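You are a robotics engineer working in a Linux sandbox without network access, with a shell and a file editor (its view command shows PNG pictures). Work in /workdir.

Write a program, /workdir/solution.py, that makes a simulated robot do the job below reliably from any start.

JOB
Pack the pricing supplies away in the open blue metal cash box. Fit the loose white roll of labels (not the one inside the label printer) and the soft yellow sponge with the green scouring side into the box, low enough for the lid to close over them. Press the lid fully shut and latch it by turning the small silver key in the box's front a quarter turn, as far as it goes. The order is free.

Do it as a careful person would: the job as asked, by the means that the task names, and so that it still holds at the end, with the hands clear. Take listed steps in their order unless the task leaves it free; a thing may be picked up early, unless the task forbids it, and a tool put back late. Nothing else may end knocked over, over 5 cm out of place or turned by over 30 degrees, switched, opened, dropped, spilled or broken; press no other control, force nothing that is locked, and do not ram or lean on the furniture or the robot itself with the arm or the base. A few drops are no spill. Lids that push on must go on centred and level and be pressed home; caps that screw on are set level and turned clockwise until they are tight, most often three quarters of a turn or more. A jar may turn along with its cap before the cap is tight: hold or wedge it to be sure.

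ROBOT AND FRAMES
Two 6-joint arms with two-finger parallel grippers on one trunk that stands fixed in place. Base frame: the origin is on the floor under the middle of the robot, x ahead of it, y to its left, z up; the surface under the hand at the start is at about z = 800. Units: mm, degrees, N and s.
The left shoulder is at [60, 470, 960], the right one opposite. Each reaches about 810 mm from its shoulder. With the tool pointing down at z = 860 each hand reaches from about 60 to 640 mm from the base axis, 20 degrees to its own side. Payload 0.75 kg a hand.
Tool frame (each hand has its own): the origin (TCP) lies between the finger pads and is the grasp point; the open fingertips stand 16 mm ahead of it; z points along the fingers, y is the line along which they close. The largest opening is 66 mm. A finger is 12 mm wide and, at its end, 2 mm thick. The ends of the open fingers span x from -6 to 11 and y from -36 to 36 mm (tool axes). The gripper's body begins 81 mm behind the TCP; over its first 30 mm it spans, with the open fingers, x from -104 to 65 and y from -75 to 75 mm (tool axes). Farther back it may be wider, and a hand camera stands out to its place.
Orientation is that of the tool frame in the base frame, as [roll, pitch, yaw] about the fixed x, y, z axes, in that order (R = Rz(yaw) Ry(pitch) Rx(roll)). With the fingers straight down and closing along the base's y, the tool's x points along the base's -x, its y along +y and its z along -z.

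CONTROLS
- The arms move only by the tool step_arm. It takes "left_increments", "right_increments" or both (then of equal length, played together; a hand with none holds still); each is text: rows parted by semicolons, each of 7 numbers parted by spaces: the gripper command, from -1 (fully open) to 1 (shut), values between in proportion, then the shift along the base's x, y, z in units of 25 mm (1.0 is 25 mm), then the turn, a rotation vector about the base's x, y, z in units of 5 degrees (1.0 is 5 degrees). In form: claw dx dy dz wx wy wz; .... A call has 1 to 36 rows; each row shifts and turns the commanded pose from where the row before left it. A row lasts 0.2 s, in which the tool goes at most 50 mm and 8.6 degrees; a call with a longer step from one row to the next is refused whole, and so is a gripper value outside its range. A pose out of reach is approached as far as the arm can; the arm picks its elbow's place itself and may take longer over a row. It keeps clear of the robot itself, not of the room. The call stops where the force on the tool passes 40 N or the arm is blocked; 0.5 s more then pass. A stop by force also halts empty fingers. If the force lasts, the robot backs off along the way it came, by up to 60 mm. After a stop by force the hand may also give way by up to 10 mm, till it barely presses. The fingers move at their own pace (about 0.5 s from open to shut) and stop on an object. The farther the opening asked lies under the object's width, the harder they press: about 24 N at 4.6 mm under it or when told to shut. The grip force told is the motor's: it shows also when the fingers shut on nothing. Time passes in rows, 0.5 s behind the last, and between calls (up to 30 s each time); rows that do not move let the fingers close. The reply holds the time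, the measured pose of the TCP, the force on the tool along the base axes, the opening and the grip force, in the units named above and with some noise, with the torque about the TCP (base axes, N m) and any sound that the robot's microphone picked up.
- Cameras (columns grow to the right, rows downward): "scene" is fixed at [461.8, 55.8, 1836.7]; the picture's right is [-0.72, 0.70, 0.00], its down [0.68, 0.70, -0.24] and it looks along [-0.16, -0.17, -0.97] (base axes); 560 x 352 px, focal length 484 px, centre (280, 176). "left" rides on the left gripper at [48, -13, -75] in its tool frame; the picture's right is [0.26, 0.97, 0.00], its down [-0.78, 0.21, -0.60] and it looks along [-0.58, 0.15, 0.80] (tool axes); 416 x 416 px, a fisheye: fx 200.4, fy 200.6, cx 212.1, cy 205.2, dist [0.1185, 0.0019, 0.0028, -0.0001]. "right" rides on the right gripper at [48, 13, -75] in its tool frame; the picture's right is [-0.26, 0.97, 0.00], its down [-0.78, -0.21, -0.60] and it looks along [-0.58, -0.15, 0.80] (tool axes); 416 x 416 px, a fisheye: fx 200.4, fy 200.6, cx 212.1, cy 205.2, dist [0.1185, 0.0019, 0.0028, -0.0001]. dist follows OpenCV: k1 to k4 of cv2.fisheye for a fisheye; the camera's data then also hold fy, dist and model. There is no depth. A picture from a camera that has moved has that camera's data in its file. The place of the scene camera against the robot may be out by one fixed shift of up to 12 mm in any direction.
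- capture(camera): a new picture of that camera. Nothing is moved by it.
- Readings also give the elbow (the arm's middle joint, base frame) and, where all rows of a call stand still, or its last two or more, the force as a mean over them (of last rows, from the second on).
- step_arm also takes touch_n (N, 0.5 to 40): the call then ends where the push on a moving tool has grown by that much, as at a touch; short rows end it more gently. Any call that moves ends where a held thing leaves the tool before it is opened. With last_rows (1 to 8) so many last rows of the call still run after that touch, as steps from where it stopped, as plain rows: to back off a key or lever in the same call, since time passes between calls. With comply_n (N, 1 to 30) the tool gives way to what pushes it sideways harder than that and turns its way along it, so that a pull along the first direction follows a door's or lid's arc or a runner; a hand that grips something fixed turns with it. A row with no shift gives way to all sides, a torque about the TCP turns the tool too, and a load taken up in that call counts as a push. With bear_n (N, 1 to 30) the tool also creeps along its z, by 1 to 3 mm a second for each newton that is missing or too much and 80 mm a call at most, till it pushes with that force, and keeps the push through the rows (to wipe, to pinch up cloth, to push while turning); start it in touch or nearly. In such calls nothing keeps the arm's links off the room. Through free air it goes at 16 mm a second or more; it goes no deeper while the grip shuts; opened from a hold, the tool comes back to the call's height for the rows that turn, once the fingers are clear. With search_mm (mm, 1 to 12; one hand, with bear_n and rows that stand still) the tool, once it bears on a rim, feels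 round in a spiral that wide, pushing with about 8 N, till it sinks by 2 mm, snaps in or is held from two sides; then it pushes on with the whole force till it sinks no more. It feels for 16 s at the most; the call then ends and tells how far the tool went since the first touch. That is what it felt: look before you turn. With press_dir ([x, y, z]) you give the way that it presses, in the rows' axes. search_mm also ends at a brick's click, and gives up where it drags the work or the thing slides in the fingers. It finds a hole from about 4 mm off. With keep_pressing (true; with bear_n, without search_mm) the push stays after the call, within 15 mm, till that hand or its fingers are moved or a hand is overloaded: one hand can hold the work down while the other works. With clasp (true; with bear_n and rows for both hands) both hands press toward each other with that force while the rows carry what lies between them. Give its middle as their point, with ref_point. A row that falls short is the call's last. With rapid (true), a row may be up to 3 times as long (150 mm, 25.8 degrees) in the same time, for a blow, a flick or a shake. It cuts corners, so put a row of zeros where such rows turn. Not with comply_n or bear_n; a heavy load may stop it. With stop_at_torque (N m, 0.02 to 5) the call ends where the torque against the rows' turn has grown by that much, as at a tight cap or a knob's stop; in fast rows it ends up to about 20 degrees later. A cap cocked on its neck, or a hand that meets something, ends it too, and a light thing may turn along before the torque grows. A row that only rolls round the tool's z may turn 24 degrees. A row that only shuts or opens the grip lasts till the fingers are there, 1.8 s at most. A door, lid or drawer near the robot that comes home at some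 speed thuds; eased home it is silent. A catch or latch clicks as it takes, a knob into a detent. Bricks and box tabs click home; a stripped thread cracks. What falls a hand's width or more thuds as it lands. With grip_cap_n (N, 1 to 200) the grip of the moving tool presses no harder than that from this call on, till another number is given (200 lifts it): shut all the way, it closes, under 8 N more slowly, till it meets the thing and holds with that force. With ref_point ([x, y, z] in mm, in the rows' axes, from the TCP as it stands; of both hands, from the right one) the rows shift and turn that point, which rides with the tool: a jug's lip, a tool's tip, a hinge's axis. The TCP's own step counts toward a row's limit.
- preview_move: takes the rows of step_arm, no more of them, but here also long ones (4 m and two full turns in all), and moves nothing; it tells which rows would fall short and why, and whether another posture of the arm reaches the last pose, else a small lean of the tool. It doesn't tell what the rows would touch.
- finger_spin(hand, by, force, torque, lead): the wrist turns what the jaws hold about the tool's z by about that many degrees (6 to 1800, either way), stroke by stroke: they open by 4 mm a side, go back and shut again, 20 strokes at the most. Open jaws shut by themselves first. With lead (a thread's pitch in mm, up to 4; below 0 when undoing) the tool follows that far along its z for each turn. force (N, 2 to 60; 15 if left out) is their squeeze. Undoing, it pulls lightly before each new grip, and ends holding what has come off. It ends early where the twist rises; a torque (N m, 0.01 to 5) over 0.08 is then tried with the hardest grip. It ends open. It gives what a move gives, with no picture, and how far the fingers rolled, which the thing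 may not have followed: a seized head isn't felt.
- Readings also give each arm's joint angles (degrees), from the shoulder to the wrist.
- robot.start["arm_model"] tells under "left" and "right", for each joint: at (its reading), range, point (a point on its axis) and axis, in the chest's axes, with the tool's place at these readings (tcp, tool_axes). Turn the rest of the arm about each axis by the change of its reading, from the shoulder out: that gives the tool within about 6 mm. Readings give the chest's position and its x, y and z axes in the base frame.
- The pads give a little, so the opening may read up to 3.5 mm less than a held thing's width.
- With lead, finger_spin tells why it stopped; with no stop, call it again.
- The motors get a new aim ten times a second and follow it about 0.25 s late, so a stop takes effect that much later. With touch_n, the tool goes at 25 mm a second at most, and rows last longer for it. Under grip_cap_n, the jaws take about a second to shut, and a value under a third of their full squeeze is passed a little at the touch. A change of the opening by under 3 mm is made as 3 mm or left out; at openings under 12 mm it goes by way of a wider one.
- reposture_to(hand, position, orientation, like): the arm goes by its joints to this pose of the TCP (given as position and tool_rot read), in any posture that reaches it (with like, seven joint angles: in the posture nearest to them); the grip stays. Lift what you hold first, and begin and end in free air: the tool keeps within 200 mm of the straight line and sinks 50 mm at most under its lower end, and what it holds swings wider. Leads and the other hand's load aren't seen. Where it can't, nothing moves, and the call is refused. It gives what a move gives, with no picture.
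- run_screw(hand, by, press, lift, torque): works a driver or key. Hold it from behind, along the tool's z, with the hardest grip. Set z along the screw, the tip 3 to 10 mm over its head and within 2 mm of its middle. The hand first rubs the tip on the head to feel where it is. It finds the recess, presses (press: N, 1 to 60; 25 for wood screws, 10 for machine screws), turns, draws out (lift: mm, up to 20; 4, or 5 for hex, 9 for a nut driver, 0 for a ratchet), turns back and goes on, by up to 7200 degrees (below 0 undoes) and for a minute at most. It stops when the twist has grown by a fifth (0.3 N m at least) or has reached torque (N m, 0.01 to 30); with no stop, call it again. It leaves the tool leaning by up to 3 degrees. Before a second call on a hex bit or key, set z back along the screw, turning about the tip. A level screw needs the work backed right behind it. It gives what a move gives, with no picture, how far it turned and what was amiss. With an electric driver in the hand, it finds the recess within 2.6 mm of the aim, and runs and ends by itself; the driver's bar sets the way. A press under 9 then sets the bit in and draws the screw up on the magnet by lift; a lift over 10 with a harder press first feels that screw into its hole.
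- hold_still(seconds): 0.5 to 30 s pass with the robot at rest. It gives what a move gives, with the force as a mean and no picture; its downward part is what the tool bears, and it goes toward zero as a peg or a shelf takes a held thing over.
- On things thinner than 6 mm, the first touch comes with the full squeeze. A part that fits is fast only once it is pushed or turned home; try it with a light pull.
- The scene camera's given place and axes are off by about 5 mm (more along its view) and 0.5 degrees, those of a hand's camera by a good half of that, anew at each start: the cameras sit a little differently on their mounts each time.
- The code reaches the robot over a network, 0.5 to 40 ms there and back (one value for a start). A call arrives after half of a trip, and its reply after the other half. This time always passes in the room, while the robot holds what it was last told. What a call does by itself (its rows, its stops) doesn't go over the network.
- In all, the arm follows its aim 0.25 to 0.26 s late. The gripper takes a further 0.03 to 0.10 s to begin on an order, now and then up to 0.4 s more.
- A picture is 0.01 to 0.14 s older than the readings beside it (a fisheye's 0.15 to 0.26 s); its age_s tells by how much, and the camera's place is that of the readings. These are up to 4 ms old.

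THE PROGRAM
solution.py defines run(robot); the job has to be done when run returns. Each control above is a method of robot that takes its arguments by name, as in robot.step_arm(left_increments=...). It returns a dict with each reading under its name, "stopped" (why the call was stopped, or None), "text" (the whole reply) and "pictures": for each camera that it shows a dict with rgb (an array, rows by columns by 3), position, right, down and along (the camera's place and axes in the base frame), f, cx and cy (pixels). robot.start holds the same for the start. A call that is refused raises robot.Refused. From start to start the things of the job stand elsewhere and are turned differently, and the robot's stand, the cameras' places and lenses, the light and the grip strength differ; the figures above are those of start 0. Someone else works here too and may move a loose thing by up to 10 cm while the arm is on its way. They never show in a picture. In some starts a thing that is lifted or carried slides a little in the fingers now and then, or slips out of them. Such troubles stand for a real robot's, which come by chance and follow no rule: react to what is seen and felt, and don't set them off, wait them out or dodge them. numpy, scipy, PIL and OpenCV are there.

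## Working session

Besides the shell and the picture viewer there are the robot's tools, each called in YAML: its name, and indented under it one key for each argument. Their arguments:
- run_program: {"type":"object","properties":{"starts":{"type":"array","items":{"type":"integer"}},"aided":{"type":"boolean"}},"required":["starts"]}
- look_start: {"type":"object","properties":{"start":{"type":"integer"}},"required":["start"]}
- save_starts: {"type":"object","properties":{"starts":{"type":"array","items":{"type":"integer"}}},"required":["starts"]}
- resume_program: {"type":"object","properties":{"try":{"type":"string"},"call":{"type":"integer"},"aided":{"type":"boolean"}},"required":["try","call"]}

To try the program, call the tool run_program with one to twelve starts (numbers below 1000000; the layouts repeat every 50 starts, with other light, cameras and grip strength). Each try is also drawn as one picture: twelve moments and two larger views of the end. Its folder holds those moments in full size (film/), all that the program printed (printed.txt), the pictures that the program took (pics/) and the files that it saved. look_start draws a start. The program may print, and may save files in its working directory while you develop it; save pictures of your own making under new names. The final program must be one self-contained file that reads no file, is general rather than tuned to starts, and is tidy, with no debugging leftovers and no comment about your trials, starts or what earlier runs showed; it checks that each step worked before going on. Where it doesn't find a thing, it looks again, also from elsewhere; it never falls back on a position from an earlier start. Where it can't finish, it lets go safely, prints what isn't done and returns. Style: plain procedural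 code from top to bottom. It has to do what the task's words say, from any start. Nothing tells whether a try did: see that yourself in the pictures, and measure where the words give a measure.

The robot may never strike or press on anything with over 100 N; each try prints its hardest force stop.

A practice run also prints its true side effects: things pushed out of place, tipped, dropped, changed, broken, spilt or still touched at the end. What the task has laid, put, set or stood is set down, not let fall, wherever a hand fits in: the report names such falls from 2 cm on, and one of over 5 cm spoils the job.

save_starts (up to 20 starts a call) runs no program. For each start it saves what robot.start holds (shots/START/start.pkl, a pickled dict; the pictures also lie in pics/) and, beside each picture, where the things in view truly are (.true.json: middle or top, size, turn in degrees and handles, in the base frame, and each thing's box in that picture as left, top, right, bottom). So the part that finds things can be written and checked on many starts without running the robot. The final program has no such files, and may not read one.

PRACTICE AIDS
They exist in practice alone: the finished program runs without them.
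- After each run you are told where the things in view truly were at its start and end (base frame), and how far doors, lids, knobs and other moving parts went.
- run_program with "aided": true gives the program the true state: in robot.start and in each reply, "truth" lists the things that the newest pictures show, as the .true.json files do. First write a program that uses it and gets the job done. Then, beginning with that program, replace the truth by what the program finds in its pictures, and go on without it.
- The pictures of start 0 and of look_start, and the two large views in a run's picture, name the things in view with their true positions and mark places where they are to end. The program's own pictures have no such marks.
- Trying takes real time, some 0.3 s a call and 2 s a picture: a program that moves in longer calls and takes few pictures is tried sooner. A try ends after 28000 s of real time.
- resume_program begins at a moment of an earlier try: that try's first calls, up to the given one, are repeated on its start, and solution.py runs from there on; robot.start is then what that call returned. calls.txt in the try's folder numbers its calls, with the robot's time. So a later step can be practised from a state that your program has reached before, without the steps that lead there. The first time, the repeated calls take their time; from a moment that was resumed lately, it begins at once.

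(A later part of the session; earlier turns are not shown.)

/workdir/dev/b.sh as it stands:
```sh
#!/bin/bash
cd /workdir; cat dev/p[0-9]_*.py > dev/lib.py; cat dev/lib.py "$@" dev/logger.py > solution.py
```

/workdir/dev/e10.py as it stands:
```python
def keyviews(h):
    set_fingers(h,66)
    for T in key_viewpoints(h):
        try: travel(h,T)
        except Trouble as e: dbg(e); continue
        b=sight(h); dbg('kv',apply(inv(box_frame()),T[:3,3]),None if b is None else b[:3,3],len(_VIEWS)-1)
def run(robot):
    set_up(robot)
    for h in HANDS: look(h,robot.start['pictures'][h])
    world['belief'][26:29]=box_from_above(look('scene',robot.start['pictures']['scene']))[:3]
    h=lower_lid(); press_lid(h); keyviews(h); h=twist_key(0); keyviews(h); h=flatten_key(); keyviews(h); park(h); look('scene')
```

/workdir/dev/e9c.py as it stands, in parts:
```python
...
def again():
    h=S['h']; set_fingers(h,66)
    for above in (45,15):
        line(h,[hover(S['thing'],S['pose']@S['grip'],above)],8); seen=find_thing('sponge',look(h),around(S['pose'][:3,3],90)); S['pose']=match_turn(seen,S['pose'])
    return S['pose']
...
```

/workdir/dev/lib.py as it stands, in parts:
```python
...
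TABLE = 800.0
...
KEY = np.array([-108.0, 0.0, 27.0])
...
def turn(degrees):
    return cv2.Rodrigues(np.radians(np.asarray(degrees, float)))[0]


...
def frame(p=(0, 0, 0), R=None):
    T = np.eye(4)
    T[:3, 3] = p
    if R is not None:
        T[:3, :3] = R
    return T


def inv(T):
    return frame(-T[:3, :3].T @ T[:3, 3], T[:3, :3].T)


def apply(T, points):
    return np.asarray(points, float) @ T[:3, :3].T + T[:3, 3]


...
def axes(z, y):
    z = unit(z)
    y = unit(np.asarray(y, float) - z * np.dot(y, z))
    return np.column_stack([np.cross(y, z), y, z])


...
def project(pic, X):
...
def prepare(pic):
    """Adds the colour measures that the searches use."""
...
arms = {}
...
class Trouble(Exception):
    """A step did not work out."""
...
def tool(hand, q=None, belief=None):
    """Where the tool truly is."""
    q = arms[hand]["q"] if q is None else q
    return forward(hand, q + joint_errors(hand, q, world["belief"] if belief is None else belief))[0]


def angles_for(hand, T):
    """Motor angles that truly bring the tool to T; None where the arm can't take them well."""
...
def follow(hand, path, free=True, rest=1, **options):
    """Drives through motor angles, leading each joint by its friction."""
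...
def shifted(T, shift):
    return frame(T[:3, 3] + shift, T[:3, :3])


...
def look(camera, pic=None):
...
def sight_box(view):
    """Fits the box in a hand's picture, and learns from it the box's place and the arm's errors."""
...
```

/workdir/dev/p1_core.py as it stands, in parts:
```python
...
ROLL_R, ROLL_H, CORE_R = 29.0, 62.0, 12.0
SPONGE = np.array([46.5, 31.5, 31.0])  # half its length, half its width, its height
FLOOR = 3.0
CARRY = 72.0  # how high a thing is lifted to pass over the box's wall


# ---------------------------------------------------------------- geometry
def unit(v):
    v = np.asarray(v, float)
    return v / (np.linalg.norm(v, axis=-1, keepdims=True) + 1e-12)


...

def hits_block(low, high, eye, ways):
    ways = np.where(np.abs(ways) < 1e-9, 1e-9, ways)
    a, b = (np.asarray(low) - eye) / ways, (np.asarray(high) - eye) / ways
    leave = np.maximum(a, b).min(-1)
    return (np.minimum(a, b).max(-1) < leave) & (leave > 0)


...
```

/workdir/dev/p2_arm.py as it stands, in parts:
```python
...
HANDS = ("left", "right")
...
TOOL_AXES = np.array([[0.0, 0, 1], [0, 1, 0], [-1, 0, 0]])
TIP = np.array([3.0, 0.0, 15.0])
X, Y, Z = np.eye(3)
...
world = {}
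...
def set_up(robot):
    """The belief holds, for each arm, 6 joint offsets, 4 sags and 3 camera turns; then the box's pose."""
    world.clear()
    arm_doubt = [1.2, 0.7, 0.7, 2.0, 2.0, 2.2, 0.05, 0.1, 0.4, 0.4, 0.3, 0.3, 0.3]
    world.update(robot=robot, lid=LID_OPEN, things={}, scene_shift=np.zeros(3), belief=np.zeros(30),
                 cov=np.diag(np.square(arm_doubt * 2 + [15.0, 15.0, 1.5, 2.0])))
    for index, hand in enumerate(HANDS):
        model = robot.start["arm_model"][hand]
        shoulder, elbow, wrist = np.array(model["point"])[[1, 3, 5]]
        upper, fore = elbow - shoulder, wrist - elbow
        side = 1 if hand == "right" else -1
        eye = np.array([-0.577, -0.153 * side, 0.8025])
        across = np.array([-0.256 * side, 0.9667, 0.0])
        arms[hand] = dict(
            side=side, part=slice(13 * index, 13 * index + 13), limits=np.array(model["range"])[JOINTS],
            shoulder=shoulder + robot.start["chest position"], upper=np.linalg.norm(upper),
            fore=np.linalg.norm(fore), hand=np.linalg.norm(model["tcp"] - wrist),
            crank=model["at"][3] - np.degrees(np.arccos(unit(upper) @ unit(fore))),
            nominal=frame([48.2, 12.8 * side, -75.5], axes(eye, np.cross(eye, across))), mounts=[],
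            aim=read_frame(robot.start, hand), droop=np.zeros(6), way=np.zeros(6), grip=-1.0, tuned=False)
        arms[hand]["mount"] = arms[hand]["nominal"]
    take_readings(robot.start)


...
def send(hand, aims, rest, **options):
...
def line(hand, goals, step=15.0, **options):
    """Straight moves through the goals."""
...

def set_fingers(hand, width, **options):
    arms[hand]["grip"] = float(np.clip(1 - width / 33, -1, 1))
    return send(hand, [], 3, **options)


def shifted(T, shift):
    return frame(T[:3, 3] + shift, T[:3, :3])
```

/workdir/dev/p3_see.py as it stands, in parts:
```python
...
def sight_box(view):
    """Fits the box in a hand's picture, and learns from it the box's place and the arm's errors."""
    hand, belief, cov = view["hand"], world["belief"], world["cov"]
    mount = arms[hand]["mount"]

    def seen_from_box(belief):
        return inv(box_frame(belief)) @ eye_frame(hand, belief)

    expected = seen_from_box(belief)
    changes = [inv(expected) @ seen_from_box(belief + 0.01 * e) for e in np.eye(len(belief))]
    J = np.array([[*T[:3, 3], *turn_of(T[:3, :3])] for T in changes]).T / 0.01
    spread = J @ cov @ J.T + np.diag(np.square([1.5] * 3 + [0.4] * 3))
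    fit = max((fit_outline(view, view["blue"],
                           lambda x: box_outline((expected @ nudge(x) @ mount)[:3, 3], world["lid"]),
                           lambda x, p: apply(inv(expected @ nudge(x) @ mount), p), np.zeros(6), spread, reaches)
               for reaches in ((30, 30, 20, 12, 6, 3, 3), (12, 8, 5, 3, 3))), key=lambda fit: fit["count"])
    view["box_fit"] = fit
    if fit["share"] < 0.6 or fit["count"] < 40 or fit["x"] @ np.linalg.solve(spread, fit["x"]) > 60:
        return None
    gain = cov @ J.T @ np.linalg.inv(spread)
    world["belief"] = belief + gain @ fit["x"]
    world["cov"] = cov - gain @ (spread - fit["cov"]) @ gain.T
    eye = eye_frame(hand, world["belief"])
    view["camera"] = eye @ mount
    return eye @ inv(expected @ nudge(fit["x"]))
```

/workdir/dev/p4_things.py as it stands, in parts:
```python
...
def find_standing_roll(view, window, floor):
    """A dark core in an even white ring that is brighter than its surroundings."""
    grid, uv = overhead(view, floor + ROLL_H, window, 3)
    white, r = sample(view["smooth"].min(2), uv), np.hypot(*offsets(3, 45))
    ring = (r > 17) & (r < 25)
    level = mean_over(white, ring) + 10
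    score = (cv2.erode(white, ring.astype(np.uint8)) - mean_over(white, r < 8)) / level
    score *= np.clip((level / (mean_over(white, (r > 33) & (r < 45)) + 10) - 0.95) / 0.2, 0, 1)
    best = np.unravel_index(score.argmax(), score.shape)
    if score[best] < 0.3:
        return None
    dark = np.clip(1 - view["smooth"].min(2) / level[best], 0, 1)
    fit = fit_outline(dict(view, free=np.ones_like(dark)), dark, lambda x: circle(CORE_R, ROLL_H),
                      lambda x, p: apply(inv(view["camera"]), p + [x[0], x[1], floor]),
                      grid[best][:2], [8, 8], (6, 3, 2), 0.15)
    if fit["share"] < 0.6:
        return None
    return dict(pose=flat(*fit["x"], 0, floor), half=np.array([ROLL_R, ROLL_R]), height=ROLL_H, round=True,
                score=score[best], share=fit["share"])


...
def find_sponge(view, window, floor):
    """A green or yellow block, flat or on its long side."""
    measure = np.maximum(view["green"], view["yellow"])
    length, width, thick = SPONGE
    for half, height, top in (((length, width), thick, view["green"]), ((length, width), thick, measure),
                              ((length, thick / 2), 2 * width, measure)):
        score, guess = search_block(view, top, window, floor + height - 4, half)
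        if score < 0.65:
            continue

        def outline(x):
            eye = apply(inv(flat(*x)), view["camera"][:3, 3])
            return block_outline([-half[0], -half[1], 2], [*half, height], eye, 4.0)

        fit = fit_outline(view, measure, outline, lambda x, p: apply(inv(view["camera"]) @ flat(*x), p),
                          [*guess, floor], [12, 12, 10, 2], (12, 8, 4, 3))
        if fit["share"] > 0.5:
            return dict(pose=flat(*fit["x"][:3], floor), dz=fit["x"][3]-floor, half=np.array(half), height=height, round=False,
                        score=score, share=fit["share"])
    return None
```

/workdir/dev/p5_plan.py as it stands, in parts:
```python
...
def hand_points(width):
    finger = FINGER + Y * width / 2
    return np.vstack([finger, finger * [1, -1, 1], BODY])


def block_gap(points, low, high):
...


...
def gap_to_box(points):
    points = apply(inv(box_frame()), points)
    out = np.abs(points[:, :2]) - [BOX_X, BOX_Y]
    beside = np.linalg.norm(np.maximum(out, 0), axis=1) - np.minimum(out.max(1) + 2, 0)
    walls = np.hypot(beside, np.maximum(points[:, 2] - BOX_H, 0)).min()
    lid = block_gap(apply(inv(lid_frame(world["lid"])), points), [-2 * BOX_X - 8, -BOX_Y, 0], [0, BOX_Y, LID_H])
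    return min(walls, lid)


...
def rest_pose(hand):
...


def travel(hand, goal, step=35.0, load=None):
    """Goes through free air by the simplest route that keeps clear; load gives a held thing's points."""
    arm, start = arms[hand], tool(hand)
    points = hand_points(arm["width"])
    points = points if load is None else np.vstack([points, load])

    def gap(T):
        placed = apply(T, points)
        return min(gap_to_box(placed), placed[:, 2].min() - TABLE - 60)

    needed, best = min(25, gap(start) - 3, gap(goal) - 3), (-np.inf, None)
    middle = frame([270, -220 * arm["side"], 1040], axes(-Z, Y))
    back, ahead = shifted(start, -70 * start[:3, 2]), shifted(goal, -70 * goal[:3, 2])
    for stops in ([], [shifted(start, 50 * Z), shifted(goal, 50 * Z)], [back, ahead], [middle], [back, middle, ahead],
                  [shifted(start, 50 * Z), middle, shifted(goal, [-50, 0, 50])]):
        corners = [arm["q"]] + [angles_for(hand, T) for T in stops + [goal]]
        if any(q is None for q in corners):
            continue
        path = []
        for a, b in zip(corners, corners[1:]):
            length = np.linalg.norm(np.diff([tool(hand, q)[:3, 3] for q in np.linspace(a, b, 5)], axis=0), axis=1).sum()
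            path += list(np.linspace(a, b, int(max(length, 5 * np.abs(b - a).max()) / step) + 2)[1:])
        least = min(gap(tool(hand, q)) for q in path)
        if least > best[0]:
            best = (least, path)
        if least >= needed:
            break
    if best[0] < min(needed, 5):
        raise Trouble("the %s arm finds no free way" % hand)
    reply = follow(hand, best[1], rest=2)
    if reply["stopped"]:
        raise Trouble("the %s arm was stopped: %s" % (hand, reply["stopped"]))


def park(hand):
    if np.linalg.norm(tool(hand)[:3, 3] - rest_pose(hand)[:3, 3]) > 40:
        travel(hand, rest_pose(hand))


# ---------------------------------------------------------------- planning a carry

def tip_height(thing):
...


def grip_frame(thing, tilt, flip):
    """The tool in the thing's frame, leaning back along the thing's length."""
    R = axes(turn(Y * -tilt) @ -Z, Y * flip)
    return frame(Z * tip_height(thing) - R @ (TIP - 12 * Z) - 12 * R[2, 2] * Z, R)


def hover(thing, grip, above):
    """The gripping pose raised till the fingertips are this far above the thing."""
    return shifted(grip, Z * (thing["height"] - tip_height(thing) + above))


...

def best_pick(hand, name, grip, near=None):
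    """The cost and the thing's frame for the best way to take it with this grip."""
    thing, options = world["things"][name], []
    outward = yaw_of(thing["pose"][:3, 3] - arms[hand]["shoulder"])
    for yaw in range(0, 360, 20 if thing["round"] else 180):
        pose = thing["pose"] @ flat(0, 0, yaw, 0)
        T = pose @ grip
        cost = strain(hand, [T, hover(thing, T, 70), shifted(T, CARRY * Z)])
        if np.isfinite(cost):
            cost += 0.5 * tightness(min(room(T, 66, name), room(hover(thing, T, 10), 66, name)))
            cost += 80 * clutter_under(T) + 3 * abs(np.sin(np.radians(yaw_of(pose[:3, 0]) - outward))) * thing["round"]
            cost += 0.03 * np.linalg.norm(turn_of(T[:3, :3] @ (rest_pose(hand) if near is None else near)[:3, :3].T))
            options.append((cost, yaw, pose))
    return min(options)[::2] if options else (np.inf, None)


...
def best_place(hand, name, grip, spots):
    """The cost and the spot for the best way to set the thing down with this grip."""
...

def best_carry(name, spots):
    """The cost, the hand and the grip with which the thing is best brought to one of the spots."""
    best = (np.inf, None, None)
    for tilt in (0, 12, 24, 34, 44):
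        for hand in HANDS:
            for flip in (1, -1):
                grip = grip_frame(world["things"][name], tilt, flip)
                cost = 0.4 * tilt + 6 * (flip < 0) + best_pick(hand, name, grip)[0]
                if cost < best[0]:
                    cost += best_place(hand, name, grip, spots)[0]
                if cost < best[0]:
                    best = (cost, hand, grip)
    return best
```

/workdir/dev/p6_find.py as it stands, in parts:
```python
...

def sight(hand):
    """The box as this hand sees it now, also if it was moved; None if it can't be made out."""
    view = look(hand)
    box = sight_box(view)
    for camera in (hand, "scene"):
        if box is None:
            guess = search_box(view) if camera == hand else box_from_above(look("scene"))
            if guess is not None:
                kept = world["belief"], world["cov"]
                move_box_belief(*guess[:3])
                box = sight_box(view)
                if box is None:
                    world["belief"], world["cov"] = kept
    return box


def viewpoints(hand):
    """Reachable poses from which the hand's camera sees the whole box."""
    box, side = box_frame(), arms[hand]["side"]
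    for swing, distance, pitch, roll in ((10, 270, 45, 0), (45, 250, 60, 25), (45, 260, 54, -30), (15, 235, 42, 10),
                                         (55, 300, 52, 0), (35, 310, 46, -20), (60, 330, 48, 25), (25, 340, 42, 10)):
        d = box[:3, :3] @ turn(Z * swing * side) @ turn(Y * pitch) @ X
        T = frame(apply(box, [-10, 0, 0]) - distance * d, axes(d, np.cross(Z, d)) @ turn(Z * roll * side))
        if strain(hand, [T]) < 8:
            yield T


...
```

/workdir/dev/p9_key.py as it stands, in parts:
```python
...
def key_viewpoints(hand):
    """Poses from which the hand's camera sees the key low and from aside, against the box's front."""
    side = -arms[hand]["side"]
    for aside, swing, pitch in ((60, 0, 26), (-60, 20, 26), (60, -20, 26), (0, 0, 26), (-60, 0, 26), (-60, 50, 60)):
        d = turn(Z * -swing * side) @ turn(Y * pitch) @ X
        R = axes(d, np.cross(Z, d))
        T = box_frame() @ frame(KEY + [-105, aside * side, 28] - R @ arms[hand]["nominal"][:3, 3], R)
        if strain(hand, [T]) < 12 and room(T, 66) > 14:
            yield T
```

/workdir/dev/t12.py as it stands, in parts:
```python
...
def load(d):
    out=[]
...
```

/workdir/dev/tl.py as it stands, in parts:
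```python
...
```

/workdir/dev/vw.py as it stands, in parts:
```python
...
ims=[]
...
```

```bash
cd /workdir; python3 - <<'E'
import pickle,numpy as np
np.set_printoptions(precision=0,suppress=True,linewidth=200)
for r in ('020_start11','020_start7'):
    V=pickle.load(open('/workdir/runs/%s/views.pkl'%r,'rb'))
    print([(i,v['name'][0],v['n'],[int(a) for a in v['truth']['cash box']['centre'][:2]]) for i,v in enumerate(V) if i>12])
L=pickle.load(open('/workdir/runs/020_start11/log.pkl','rb'))
for i,(n,k,r) in enumerate(L):
    if 31<i<52 and n=='step_arm': print(i,len(list(k.values())[0].split(';')),round(r['clock'],1),np.array(r['left_position']),np.array(r['left_joint angles']))
E
python3 dev/vw.py runs/020_start11 5 330 - 14 15 16 18 20
```

```text
[(13, 'l', 28, [471, 1]), (14, 'l', 35, [471, 1]), (15, 'l', 37, [471, 1]), (16, 'l', 39, [471, 1]), (17, 's', 40, [471, 1]), (18, 'l', 42, [471, 1]), (19, 's', 43, [471, 1]), (20, 'l', 45, [471, 1]), (21, 's', 46, [471, 1]), (22, 'r', 50, [492, 25]), (23, 'r', 52, [492, 25]), (24, 'r', 54, [492, 25]), (25, 'r', 56, [492, 25]), (26, 'r', 59, [492, 25]), (27, 'r', 61, [492, 25]), (28, 'r', 69, [492, 25])]
[(13, 'l', 28, [521, 51]), (14, 'l', 35, [521, 51]), (15, 'l', 37, [521, 51]), (16, 'l', 39, [521, 51]), (17, 's', 40, [521, 51]), (18, 'l', 42, [521, 51]), (19, 'l', 44, [521, 51]), (20, 'l', 47, [586, 72]), (21, 'l', 49, [586, 72]), (22, 'l', 57, [586, 72]), (23, 'l', 60, [583, 72]), (24, 'l', 64, [583, 72]), (25, 'l', 67, [583, 72]), (26, 'l', 69, [583, 72]), (27, 's', 70, [583, 72]), (28, 'l', 72, [583, 72]), (29, 's', 73, [583, 72]), (30, 'l', 75, [583, 72]), (31, 'l', 77, [615, 91]), (32, 's', 78, [615, 91]), (33, 'l', 81, [630, -2])]
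32 7 58.4 [412.  44. 947.] [52. 40.  0. 52. -6. 84. 56.]
33 3 59.9 [412.  44. 950.] [52. 40.  0. 51. -6. 85. 56.]
34 14 63.2 [355.  66. 884.] [ 75.  33.   0. 104. -84.  63. 137.]
36 5 64.8 [340. 105. 864.] [ 75.  37.   0.  98. -67.  76. 136.]
38 5 66.4 [354.  15. 868.] [ 76.  41.   0.  89. -77.  64. 127.]
41 5 68.5 [350. -45. 866.] [ 78.  50.   0.  70. -72.  68. 118.]
44 18 73.2 [ 320. -112.  819.] [ 68.  49.   0.  64. -12.  39.  28.]
47 22 78.8 [ 243.  403. 1080.] [ 20. -32.   0. 115.  -0.  95.  25.]
48 3 80.0 [ 243.  403. 1080.] [ 20. -32.   0. 115.  -0.  95.  25.]
49 15 83.5 [ 242.  404. 1080.] [ 20. -32.   0. 116.  -0.  95.  25.]
51 11 86.6 [ 242.  404. 1079.] [ 20. -32.   0. 116.  -0.  95.  25.]
```

View /workdir/dev/a.png

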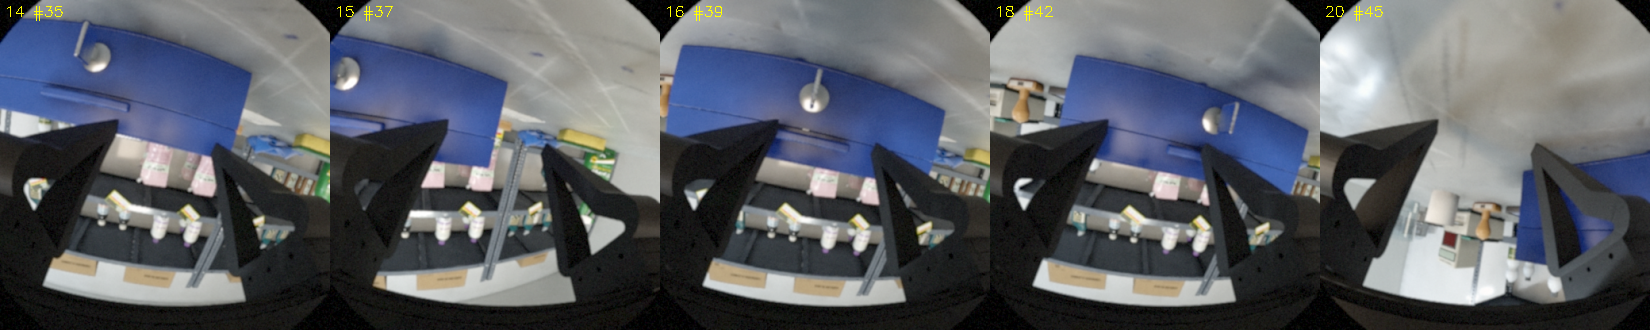

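```bash
cd /workdir; python3 - <<'E'
import re
s=open('dev/p5_plan.py').read()
a=s.index("def travel("); b=s.index("def park(")
s=s[:a]+'''def travel(hand, goal, step=35.0, load=None):
    """Goes through free air by the simplest route that keeps clear; load gives a held thing's points."""
    arm, start = arms[hand], tool(hand)
    points = hand_points(arm["width"])
    points = points if load is None else np.vstack([points, load])

    def gaps(T):
        placed = apply(T, points)
        return np.array([gap_to_box(placed), placed[:, 2].min() - TABLE - 65])

    ends = [(T[:3, 3], gaps(T) - 4) for T in (start, goal)]

    def spare(T):
        needed = np.min([gap + 0.15 * np.linalg.norm(T[:3, 3] - p) for p, gap in ends] + [[25, 25]], 0)
        return (gaps(T) - needed).min()

    middle, best = frame([270, -220 * arm["side"], 1040], axes(-Z, Y)), (-np.inf, None)
    leave = [[]] + [[shifted(start, way)] for way in (50 * Z, -70 * start[:3, 2], [-50, 0, 100])]
    arrive = [[]] + [[shifted(goal, way)] for way in (50 * Z, -70 * goal[:3, 2], [-50, 0, 100])]
    for stops in sorted((a + via + b for via in ([], [middle]) for a in leave for b in arrive), key=len):
        corners = [arm["q"]] + [angles_for(hand, T) for T in stops + [goal]]
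        if any(q is None for q in corners):
            continue
        path = []
        for a, b in zip(corners, corners[1:]):
            length = np.linalg.norm(np.diff([tool(hand, q)[:3, 3] for q in np.linspace(a, b, 5)], axis=0), axis=1).sum()
            path += list(np.linspace(a, b, int(max(length, 5 * np.abs(b - a).max()) / step) + 2)[1:])
        least = min(spare(tool(hand, q)) for q in path)
        if least > best[0]:
            best = (least, path)
        if least >= 0:
            break
    if best[0] < -10:
        raise Trouble("the %s arm finds no free way" % hand)
    reply = follow(hand, best[1], rest=2)
    if reply["stopped"]:
        raise Trouble("the %s arm was stopped: %s" % (hand, reply["stopped"]))


'''+s[b:]
s=s.replace("    return min(walls, lid)","    return min(walls, lid, block_gap(points, KEY - 13, KEY + [23, 13, 13]))")
open('dev/p5_plan.py','w').write(s)
s=open('dev/p6_find.py').read()
a=s.index("def sight("); b=s.index("def viewpoints(")
s=s[:a]+'''def sight(hand):
    return sight_box(look(hand))


'''+s[b:]
open('dev/p6_find.py','w').write(s)
s=open('dev/p9_key.py').read()
s=s.replace("((60, 0, 26), (-60, 20, 26), (60, -20, 26), (0, 0, 26), (-60, 0, 26), (-60, 50, 60))","((0, 0, 26), (50, 0, 26), (-50, 0, 26))")
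open('dev/p9_key.py','w').write(s)
E
dev/b.sh dev/e10.py
```

```text
(no output)
```

run_program:
  starts: [11,7]
  aided: true

```text
start 11: the program ran to its end; ended at 150 s after 89 calls; force stops 0; side effects: none; picture: runs/021_start11/film.png
truly, at the start (base frame, mm): label roll middle [452.0, -330.0, 831.0], turned 103.0 degrees; cash box top [478.0, 0.0, 803.0], turned -90.0 degrees; sponge middle [479.0, 376.0, 816.0]; cash box lid middle [601.0, 0.0, 933.0], turned to 105.0 degrees (shut 0.0, open 105.0); cash box key middle [381.0, 4.0, 826.0], turned to -0.0 degrees (shut 0.0, open 90.0); cash box middle [471.0, 0.0, 828.0], turned -90.0 degrees; rubber stamp middle [530.0, -280.0, 839.0], turned -90.0 degrees; stock card middle [540.0, 220.0, 800.0], turned -90.0 degrees
truly, at the end (base frame, mm): label roll middle [452.0, -330.0, 831.0], turned 103.0 degrees; sponge middle [479.0, 376.0, 816.0]; cash box lid middle [470.0, 7.0, 876.0], turned to -0.0 degrees (shut 0.0, open 105.0); cash box key middle [384.0, 13.0, 830.0], turned to 51.5 degrees (shut 0.0, open 90.0); spray bottle trigger middle [512.0, 614.0, 1025.0], turned to -0.0 degrees (shut 0.0, open 20.0); spray bottle middle [525.0, 580.0, 935.0], turned -70.0 degrees; rubber stamp middle [530.0, -280.0, 839.0], turned -90.0 degrees; measuring jug middle [530.0, -660.0, 872.0], turned 10.0 degrees; stock card middle [540.0, 220.0, 800.0], turned -90.0 degrees
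truly, parts that move: cash box lid turns from 0 (shut) to 105 (open) degrees: 105 at the start, -0 to 105 on the way, -0 at the end; cash box key turns from 0 (shut) to 90 (open) degrees: -0 at the start, -0 to 51.5 on the way, 51.5 at the end; print key slides from 0 (shut) to 3 (open) mm: -0 at the start, -0 to -0 on the way, -0 at the end; spray bottle trigger turns from 0 (shut) to 20 (open) degrees: -0 at the start, -0 to -0 on the way, -0 at the end

start 7: the program ran to its end; ended at 130 s after 79 calls; force stops 0; side effects: none; picture: runs/021_start7/film.png
truly, at the start (base frame, mm): label roll middle [394.0, -129.0, 831.0], turned -174.0 degrees; cash box top [528.0, 50.0, 803.0], turned -90.0 degrees; sponge middle [506.0, 380.0, 816.0]; cash box lid middle [651.0, 50.0, 933.0], turned to 105.0 degrees (shut 0.0, open 105.0); cash box key middle [431.0, 54.0, 826.0], turned to -0.0 degrees (shut 0.0, open 90.0); cash box middle [521.0, 50.0, 828.0], turned -90.0 degrees
truly, at the end (base frame, mm): label roll middle [394.0, -129.0, 831.0], turned -174.0 degrees; sponge middle [506.0, 380.0, 816.0]; cash box lid middle [516.0, 51.0, 876.0], turned to -0.0 degrees (shut 0.0, open 105.0); cash box key middle [430.0, 54.0, 832.0], turned to 89.3 degrees (shut 0.0, open 90.0); measuring jug middle [580.0, -610.0, 872.0], turned 10.0 degrees
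truly, parts that move: cash box lid turns from 0 (shut) to 105 (open) degrees: 105 at the start, -0 to 105 on the way, -0 at the end; cash box key turns from 0 (shut) to 90 (open) degrees: -0 at the start, -0 to 89.3 on the way, 89.3 at the end
```

```bash
cd /workdir; for r in runs/021_start*; do cat $r/trace.txt | grep -v "grip_cap_n': 200}  None \[\]" | sed 's/droop \[[^]]*\]//; s/np.float64//g' | cut -c1-200 | tail -n +10; done
```

```text
kv [-123.5   62.3   65.2] [473.9  -2.  799.7] 14
pinch 4.429560362143079 right 76 50
box [474.3  -2.4 800.8] [475.2  -2.   -0.2   0.9]
box [474.9  -2.3 800.5] [475.4  -1.9  -0.2   1. ]
at key #56 right p [366.3  -2.2 835.4] err [ 0.2 -0.3 -1.1] q [ 60.  44.  66. -11.  64.  69.]  F [ 4.5  6.9 -5.6] w 22.1
turned #59 right p [368.9  -0.6 834.3] err [2.9 7.8 0.9] q [ 50.  33. 106. 122.  20. -52.]  F [0.4 4.  0.4] w 2.2
51.2 [474.0, 7.0, 829.0] [-50.3   0.   12.7]
51.3
kv [-124.3  -62.9   65.5] [477.1  -2.  799.7] 24
[((7.5), 'left', 25, 1), (inf, 'left', 25, -1), ((9.6), 'left', 32, 1), (inf, 'left', 32, -1), ((11.7), 'left', 39, 1), (inf, 'left', 39, -1), (inf, 'right', 25, 1), ((7.5), 'right', 25, -1), (inf, 'r
box [477.4  -0.9 799.7] [475.4  -1.5  -0.1   0.8]
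press 4 #75 left p [364.6 -11.  850.8] err [ 2.  -0.8  9.6] q [ 65.  43.  68. -27.  61. -10.]  F [-0.2 -3.3 10.8] w 0.0
51.4 [473.0, 6.0, 828.0]
press -2 #77 left p [363.5 -12.9 843.7] err [ 0.9 -2.7  2.4] q [ 66.  43.  69. -27.  60. -10.]  F [ 1.6 -5.4  7.6] w 0.0
51.5 [473.0, 6.0, 828.0]
press -8 #79 left p [363.2 -14.  839.2] err [ 0.6 -3.8 -2.1] q [ 66.  44.  69. -27.  59.  -9.]  F [-0.5 -1.6  8.8] w 0.0
51.5 [474.0, 6.0, 828.0]
press -13 #81 left p [362.9 -14.6 836. ] err [ 0.3 -4.4 -5.3] q [ 66.  44.  69. -27.  59.  -9.]  F [-0.6 -3.4  8.7] w 0.0
51.5 [474.0, 6.0, 828.0]
kv [-124.7   62.9   65.3] [477.4  -2.7 800.4] 32
kv [-123.7   62.5   65.2] [525.7  46.5 800.9] 14
pinch 10.0 left 44 40
box [524.7  45.  801.6] [525.1  45.5  -0.7   1.7]
box [525.1  45.2 802.3] [525.2  45.4  -0.7   1.8]
at key #46 left p [411.   46.4 837.2] err [-0.4 -0.5  0.3] q [ 64.  38.  90. -63.  48. 103.]  F [-8.2 16.9  3.3] w 22.0
turned #49 left p [409.5  43.1 835.4] err [-1.9  1.2  0.3] q [ 68.  57.  60. -59.  84.  66.]  F [-5.  21.3  5.4] w 2.2
38.7 [520.0, 51.0, 828.0] [-27.3   0.3  28.7]
38.7
kv [-124.    62.6   65.2] [525.4  46.7 801.2] 20
[((7.5), 'left', 25, 1), ((15.7), 'left', 25, -1), ((9.6), 'left', 32, 1), (inf, 'left', 32, -1), ((11.7), 'left', 39, 1), (inf, 'left', 39, -1), ((18.8), 'right', 25, 1), ((13.6), 'right', 25, -1), (
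box [525.   45.  800.8] [525.1  45.8  -0.8   1.8]
press 4 #65 left p [411.1  35.4 852.4] err [ 1.  -1.8 10. ] q [ 59.  39.  76. -29.  55. -21.]  F [  3.7 -10.3  13.3] w 0.0
47.4 [520.0, 51.0, 828.0]
press -2 #67 left p [411.2  34.8 851.6] err [ 1.1 -2.4  9.2] q [ 59.  39.  77. -29.  54. -20.]  F [-2.8  1.6 14.6] w 0.0
54.0 [520.0, 51.0, 828.0]
press -8 #69 left p [410.9  33.3 849.5] err [ 0.8 -3.8  7.1] q [ 59.  39.  77. -29.  53. -20.]  F [-4.6  5.5 15. ] w 0.0
67.3 [520.0, 51.0, 828.0]
press -13 #71 left p [410.9  32.2 845.8] err [ 0.8 -4.9  3.3] q [ 59.  39.  77. -29.  52. -20.]  F [-3.3  1.9 15.3] w 0.0
89.1 [520.0, 51.0, 828.0]
kv [-124.2   62.6   65.2] [525.5  47.  801.6] 28
```

```bash
cd /workdir; cat > dev/t16.py <<'E'
from tl import *
import pickle
def pts_disc(r,x0,x1):
    a=np.linspace(0,2*np.pi,24,endpoint=False)
    return np.vstack([np.column_stack([np.full(24,x),r*np.cos(a),27+r*np.sin(a)]) for x in (x0,x1)])
def pts_bow(ang,x0=-119,x1=-97,h=12):
    return apply(frame([0,0,27],turn(X*ang)),[[x,y,z] for x in (x0,x1) for y in (-1.2,1.2) for z in (-h,h)])
ims=[]
for r,idx in (('021_start11',(14,24,32)),('021_start7',(14,20,28)),('020_start11',(14,16,18))):
    V=pickle.load(open('/workdir/runs/%s/views.pkl'%r,'rb'))
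    for i in idx:
        v=V[i]; p=prepare(v['pic']); C=inv(v['camera'])@v['box']; ang=v['truth']['cash box key']['now']
        c=project(p,apply(C,KEY+[8,0,0])); x0,y0=int(c[0])-45,int(c[1])-45; S=4
        im=cv2.resize(cv2.getRectSubPix(v['pic']['rgb'],(90,90),(x0+44.5,y0+44.5))[...,::-1].copy(),None,fx=S,fy=S,interpolation=cv2.INTER_CUBIC)
        for P in (pts_disc(10,-85,-91),pts_bow(ang)):
            uv=(project(p,apply(C,P))-[x0,y0]+0.5)*S; cv2.polylines(im,[np.int32(cv2.convexHull(uv.astype(np.float32)))],True,(0,0,255),1)
        cv2.putText(im,'%s %d %.0f'%(r[3:],i,ang),(4,16),0,0.5,(0,255,255),1); ims.append(im)
ims.append(ims[0]*0)
cv2.imwrite('/workdir/dev/a.png',np.vstack([np.hstack(ims[:5]),np.hstack(ims[5:])]))
E
cd dev; python3 t16.py
```

```text
(no output)
```

View /workdir/dev/a.png

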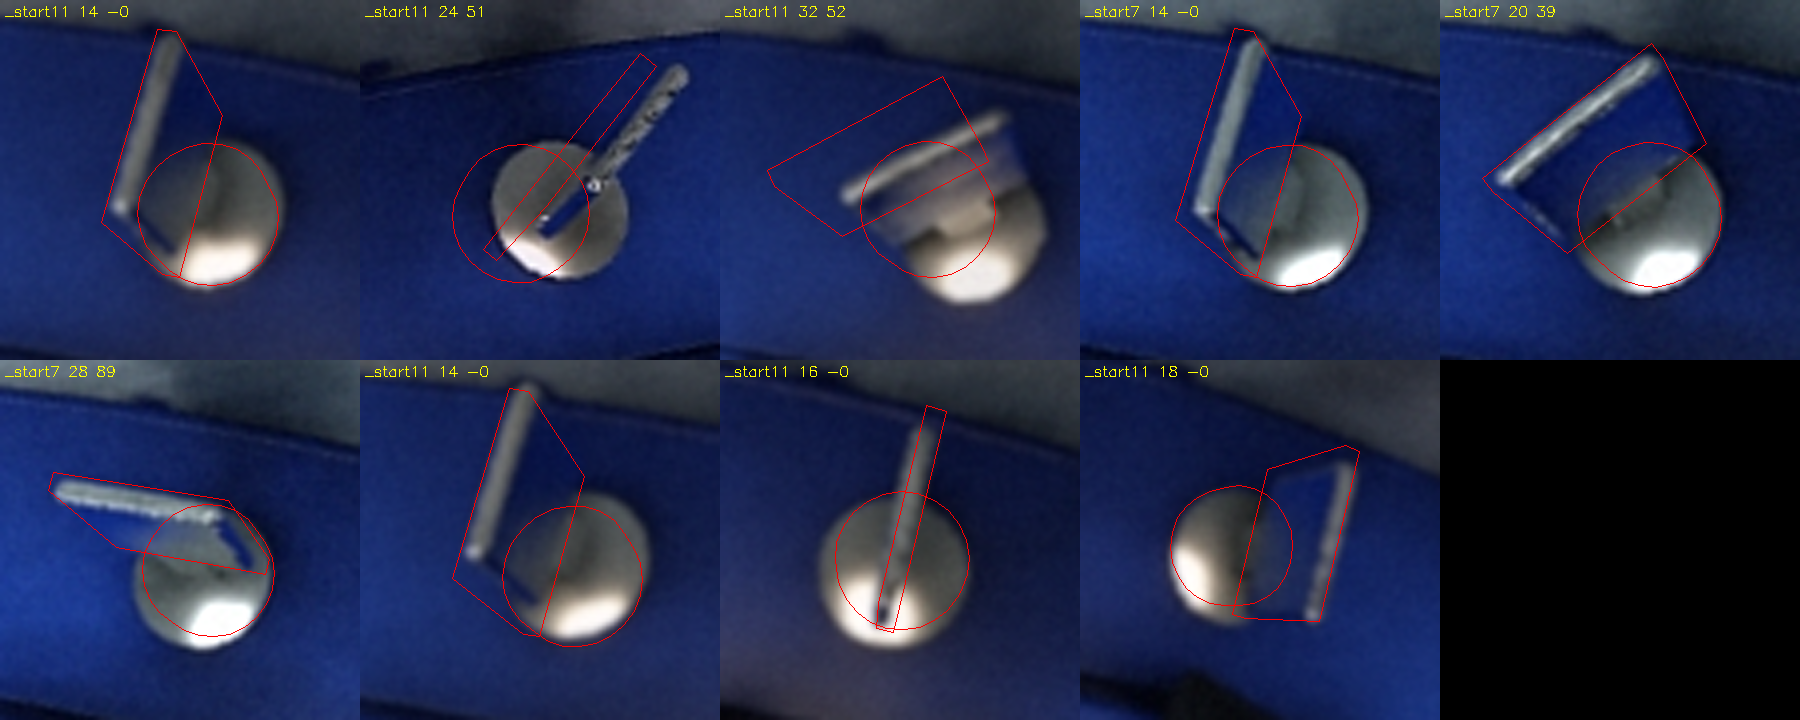

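```bash
cd /workdir; mkdir -p dev/old; cp dev/p*.py dev/old/; python3 - <<'E'
s=open('dev/p1_core.py').read()
s=s.replace("FLOOR = 3.0\nCARRY = 72.0  # how high a thing is lifted to pass over the box's wall\n",
"FLOOR = 3.0\nCARRY = dict(roll=72.0, sponge=84.0)  # how high each is lifted to pass over the box's wall\nSQUEEZE = dict(roll=20, sponge=6)\n")
s=s.replace("def hits_block(","def corners(low, high):\n    return np.array([[x, y, z] for x in (low[0], high[0]) for y in (low[1], high[1]) for z in (low[2], high[2])])\n\n\ndef hits_block(")
open('dev/p1_core.py','w').write(s)

s=open('dev/p2_arm.py').read()
s=s.replace("TIP = np.array([3.0, 0.0, 15.0])","TIP = np.array([3.0, 0.0, 16.0])  # the middle of the fingers' end, in the tool frame")
s=s.replace("things={}, scene_shift","things={}, held=None, scene_shift")
s=s.replace('''def set_fingers(hand, width, **options):
    arms[hand]["grip"] = float(np.clip(1 - width / 33, -1, 1))
    return send(hand, [], 3, **options)
''','''def set_fingers(hand, width, force=200):
    """Opens or shuts to this width; a stop on the way is tried again."""
    arm = arms[hand]
    arm["grip"], aim = 1 - width / 33, arm["aim"]
    for _ in range(3):
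        if not send(hand, [] if arm["aim"] is aim else [aim], 3, grip_cap_n=force)["stopped"]:
            break
''')
s=s.replace('''def shifted(T, shift):
    return frame(T[:3, 3] + shift, T[:3, :3])
''','''def shifted(T, shift):
    return frame(T[:3, 3] + shift, T[:3, :3])


def tip_at(point, R):
    return frame(np.asarray(point, float) - R @ TIP, R)


def raise_hand(hand, rise):
    """Goes up, and toward the shoulder too where straight up is out of reach."""
    inward = unit((arms[hand]["shoulder"] - tool(hand)[:3, 3]) * [1, 1, 0])
    for back in (0, 15, 30, 50):
        goal = shifted(tool(hand), rise * Z + back * inward)
        if angles_for(hand, goal) is not None:
            break
    return line(hand, [goal], 10)
''')
open('dev/p2_arm.py','w').write(s)

s=open('dev/p3_see.py').read()
s=s.replace('''    view["box_fit"] = fit
''','')
open('dev/p3_see.py','w').write(s)

s=open('dev/p4_things.py').read()
s=s.replace(''', height=ROLL_H, round=True,
                score=score[best], share=fit["share"])''',''', height=ROLL_H, round=True)''')
s=s.replace(''', dz=fit["x"][3]-floor, half=np.array(half), height=height, round=False,
                        score=score, share=fit["share"])''',''', half=np.array(half), height=height, round=False)''')
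open('dev/p4_things.py','w').write(s)

s=open('dev/p5_plan.py').read()
a=s.index("def grip_frame("); b=s.index("def hover(")
s=s[:a]+'''def grips_for(thing):
    """Ways to hold the thing, each as a cost and the tool in the thing's frame.

    A sponge that lies flat is as wide as the fingers open, so it is taken across a corner.
    """
    for tilt in (0, 12, 24, 34, 44):
        for side in (1, -1):
            if thing["half"][1] > 30:
                back = unit([-1, side, 0])
                point, cost = [-48, 33 * side, 0] - 17 * back, 0.4 * tilt + 1.5 * max(0, tilt - 24)
                across = np.cross(back, Z)
            else:
                back, point, cost, across = -X, np.zeros(3), 0.4 * tilt + 6 * (side < 0), Y * side
            slope = np.tan(np.radians(tilt))
            yield cost, tip_at(point + tip_height(thing) * Z - 12 * slope * back, axes(-Z - slope * back, across))


'''+s[b:]
s=s.replace("def best_pick(hand, name, grip, near=None):","def best_pick(hand, name, grip):")
s=s.replace("(rest_pose(hand) if near is None else near)[:3, :3].T","rest_pose(hand)[:3, :3].T")
s=s.replace("CARRY * Z","CARRY[name] * Z")
a=s.index("def best_carry(")
s=s[:a]+'''def best_carry(name, spots):
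    """The cost, the hand and the grip with which the thing is best brought to one of the spots."""
    best = (np.inf, None, None)
    for grip_cost, grip in grips_for(world["things"][name]):
        for hand in HANDS:
            cost = grip_cost + best_pick(hand, name, grip)[0]
            if cost < best[0]:
                cost += best_place(hand, name, grip, spots)[0]
            if cost < best[0]:
                best = (cost, hand, grip)
    return best
'''
open('dev/p5_plan.py','w').write(s)
E
dev/mklib.sh; cat dev/t11.py
```

```text
import sys,time; sys.path.insert(0,'dev')
import lib
from lib import *
import pickle,json,glob
np.set_printoptions(precision=0,suppress=True,linewidth=200)
class R: pass
for n in (0,2,4,7,16,18,22,23,26,28):
    r=R(); r.start=pickle.load(open(f'shots/{n}/start.pkl','rb')); set_up(r)
    T={}
    for c in ('scene','left','right'):
        for t in json.load(open(f'shots/{n}/pics/000_{c}.true.json'))['things']: T[t['name']]=t
    bx,by=T['cash box lid']['pivot'][:2]; bx-=85; world['belief'][26:28]=bx,by
    lib.park=lambda h:None
    r.capture=lambda camera: r.start
    v=look_over_table(); world['belief'][26:28]=bx,by
    c=np.array(T['sponge']['corners'])[:,:2]; e1=c[1]-c[0];e2=c[2]-c[1]
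    if np.linalg.norm(e1)<np.linalg.norm(e2): e1=e2
    world['things']={'roll':dict(pose=flat(*T['label roll']['centre'][:2],0),half=np.array([29.,29]),height=62,round=True),'sponge':dict(pose=flat(*T['sponge']['centre'][:2],yaw_of(e1)),half=np.array([48.,33]),height=32,round=False)}
    th=world['things']['sponge']; v["clutter"][cover(v, apply(inv(v["camera"]) @ th["pose"], thing_points(th)[::4]), 14)] = 0
    print(n,(bx,by),'views',[len(list(viewpoints(h))) for h in HANDS])
    for name in ('roll','sponge'):
        t0=time.time()
        spots=list(spots_in_box(name)); c,hand,grip=best_carry(name,spots)
        if c>55:
            sp=list(spots_between_hands(name)); c0,hand,grip=best_carry(name,sp); s=best_place(hand,name,grip,sp)[1]; world['things'][name]['pose']=box_frame()@s
            print('    relay %.0f %.0f'%(c,c0),hand,(box_frame()@s)[:2,3]); c,hand,grip=best_carry(name,spots)
        c1,p=best_pick(hand,name,grip); c2,s=best_place(hand,name,grip,spots); G=box_frame()@s@grip
        print('   ',name,hand,'tilt %.0f flip %.0f'%(np.degrees(np.arccos(-grip[2,2])),grip[1,1]),'c %.0f pick %.1f'%(c,c1),angles_for(hand,p@grip),'place %.1f'%c2,s[:2,3],'%.0f'%yaw_of(s[:3,0]),angles_for(hand,G),'room %.0f'%room(G,66,name),'%.1fs'%(time.time()-t0))
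        world['things'][name]['pose']=box_frame()@s
```

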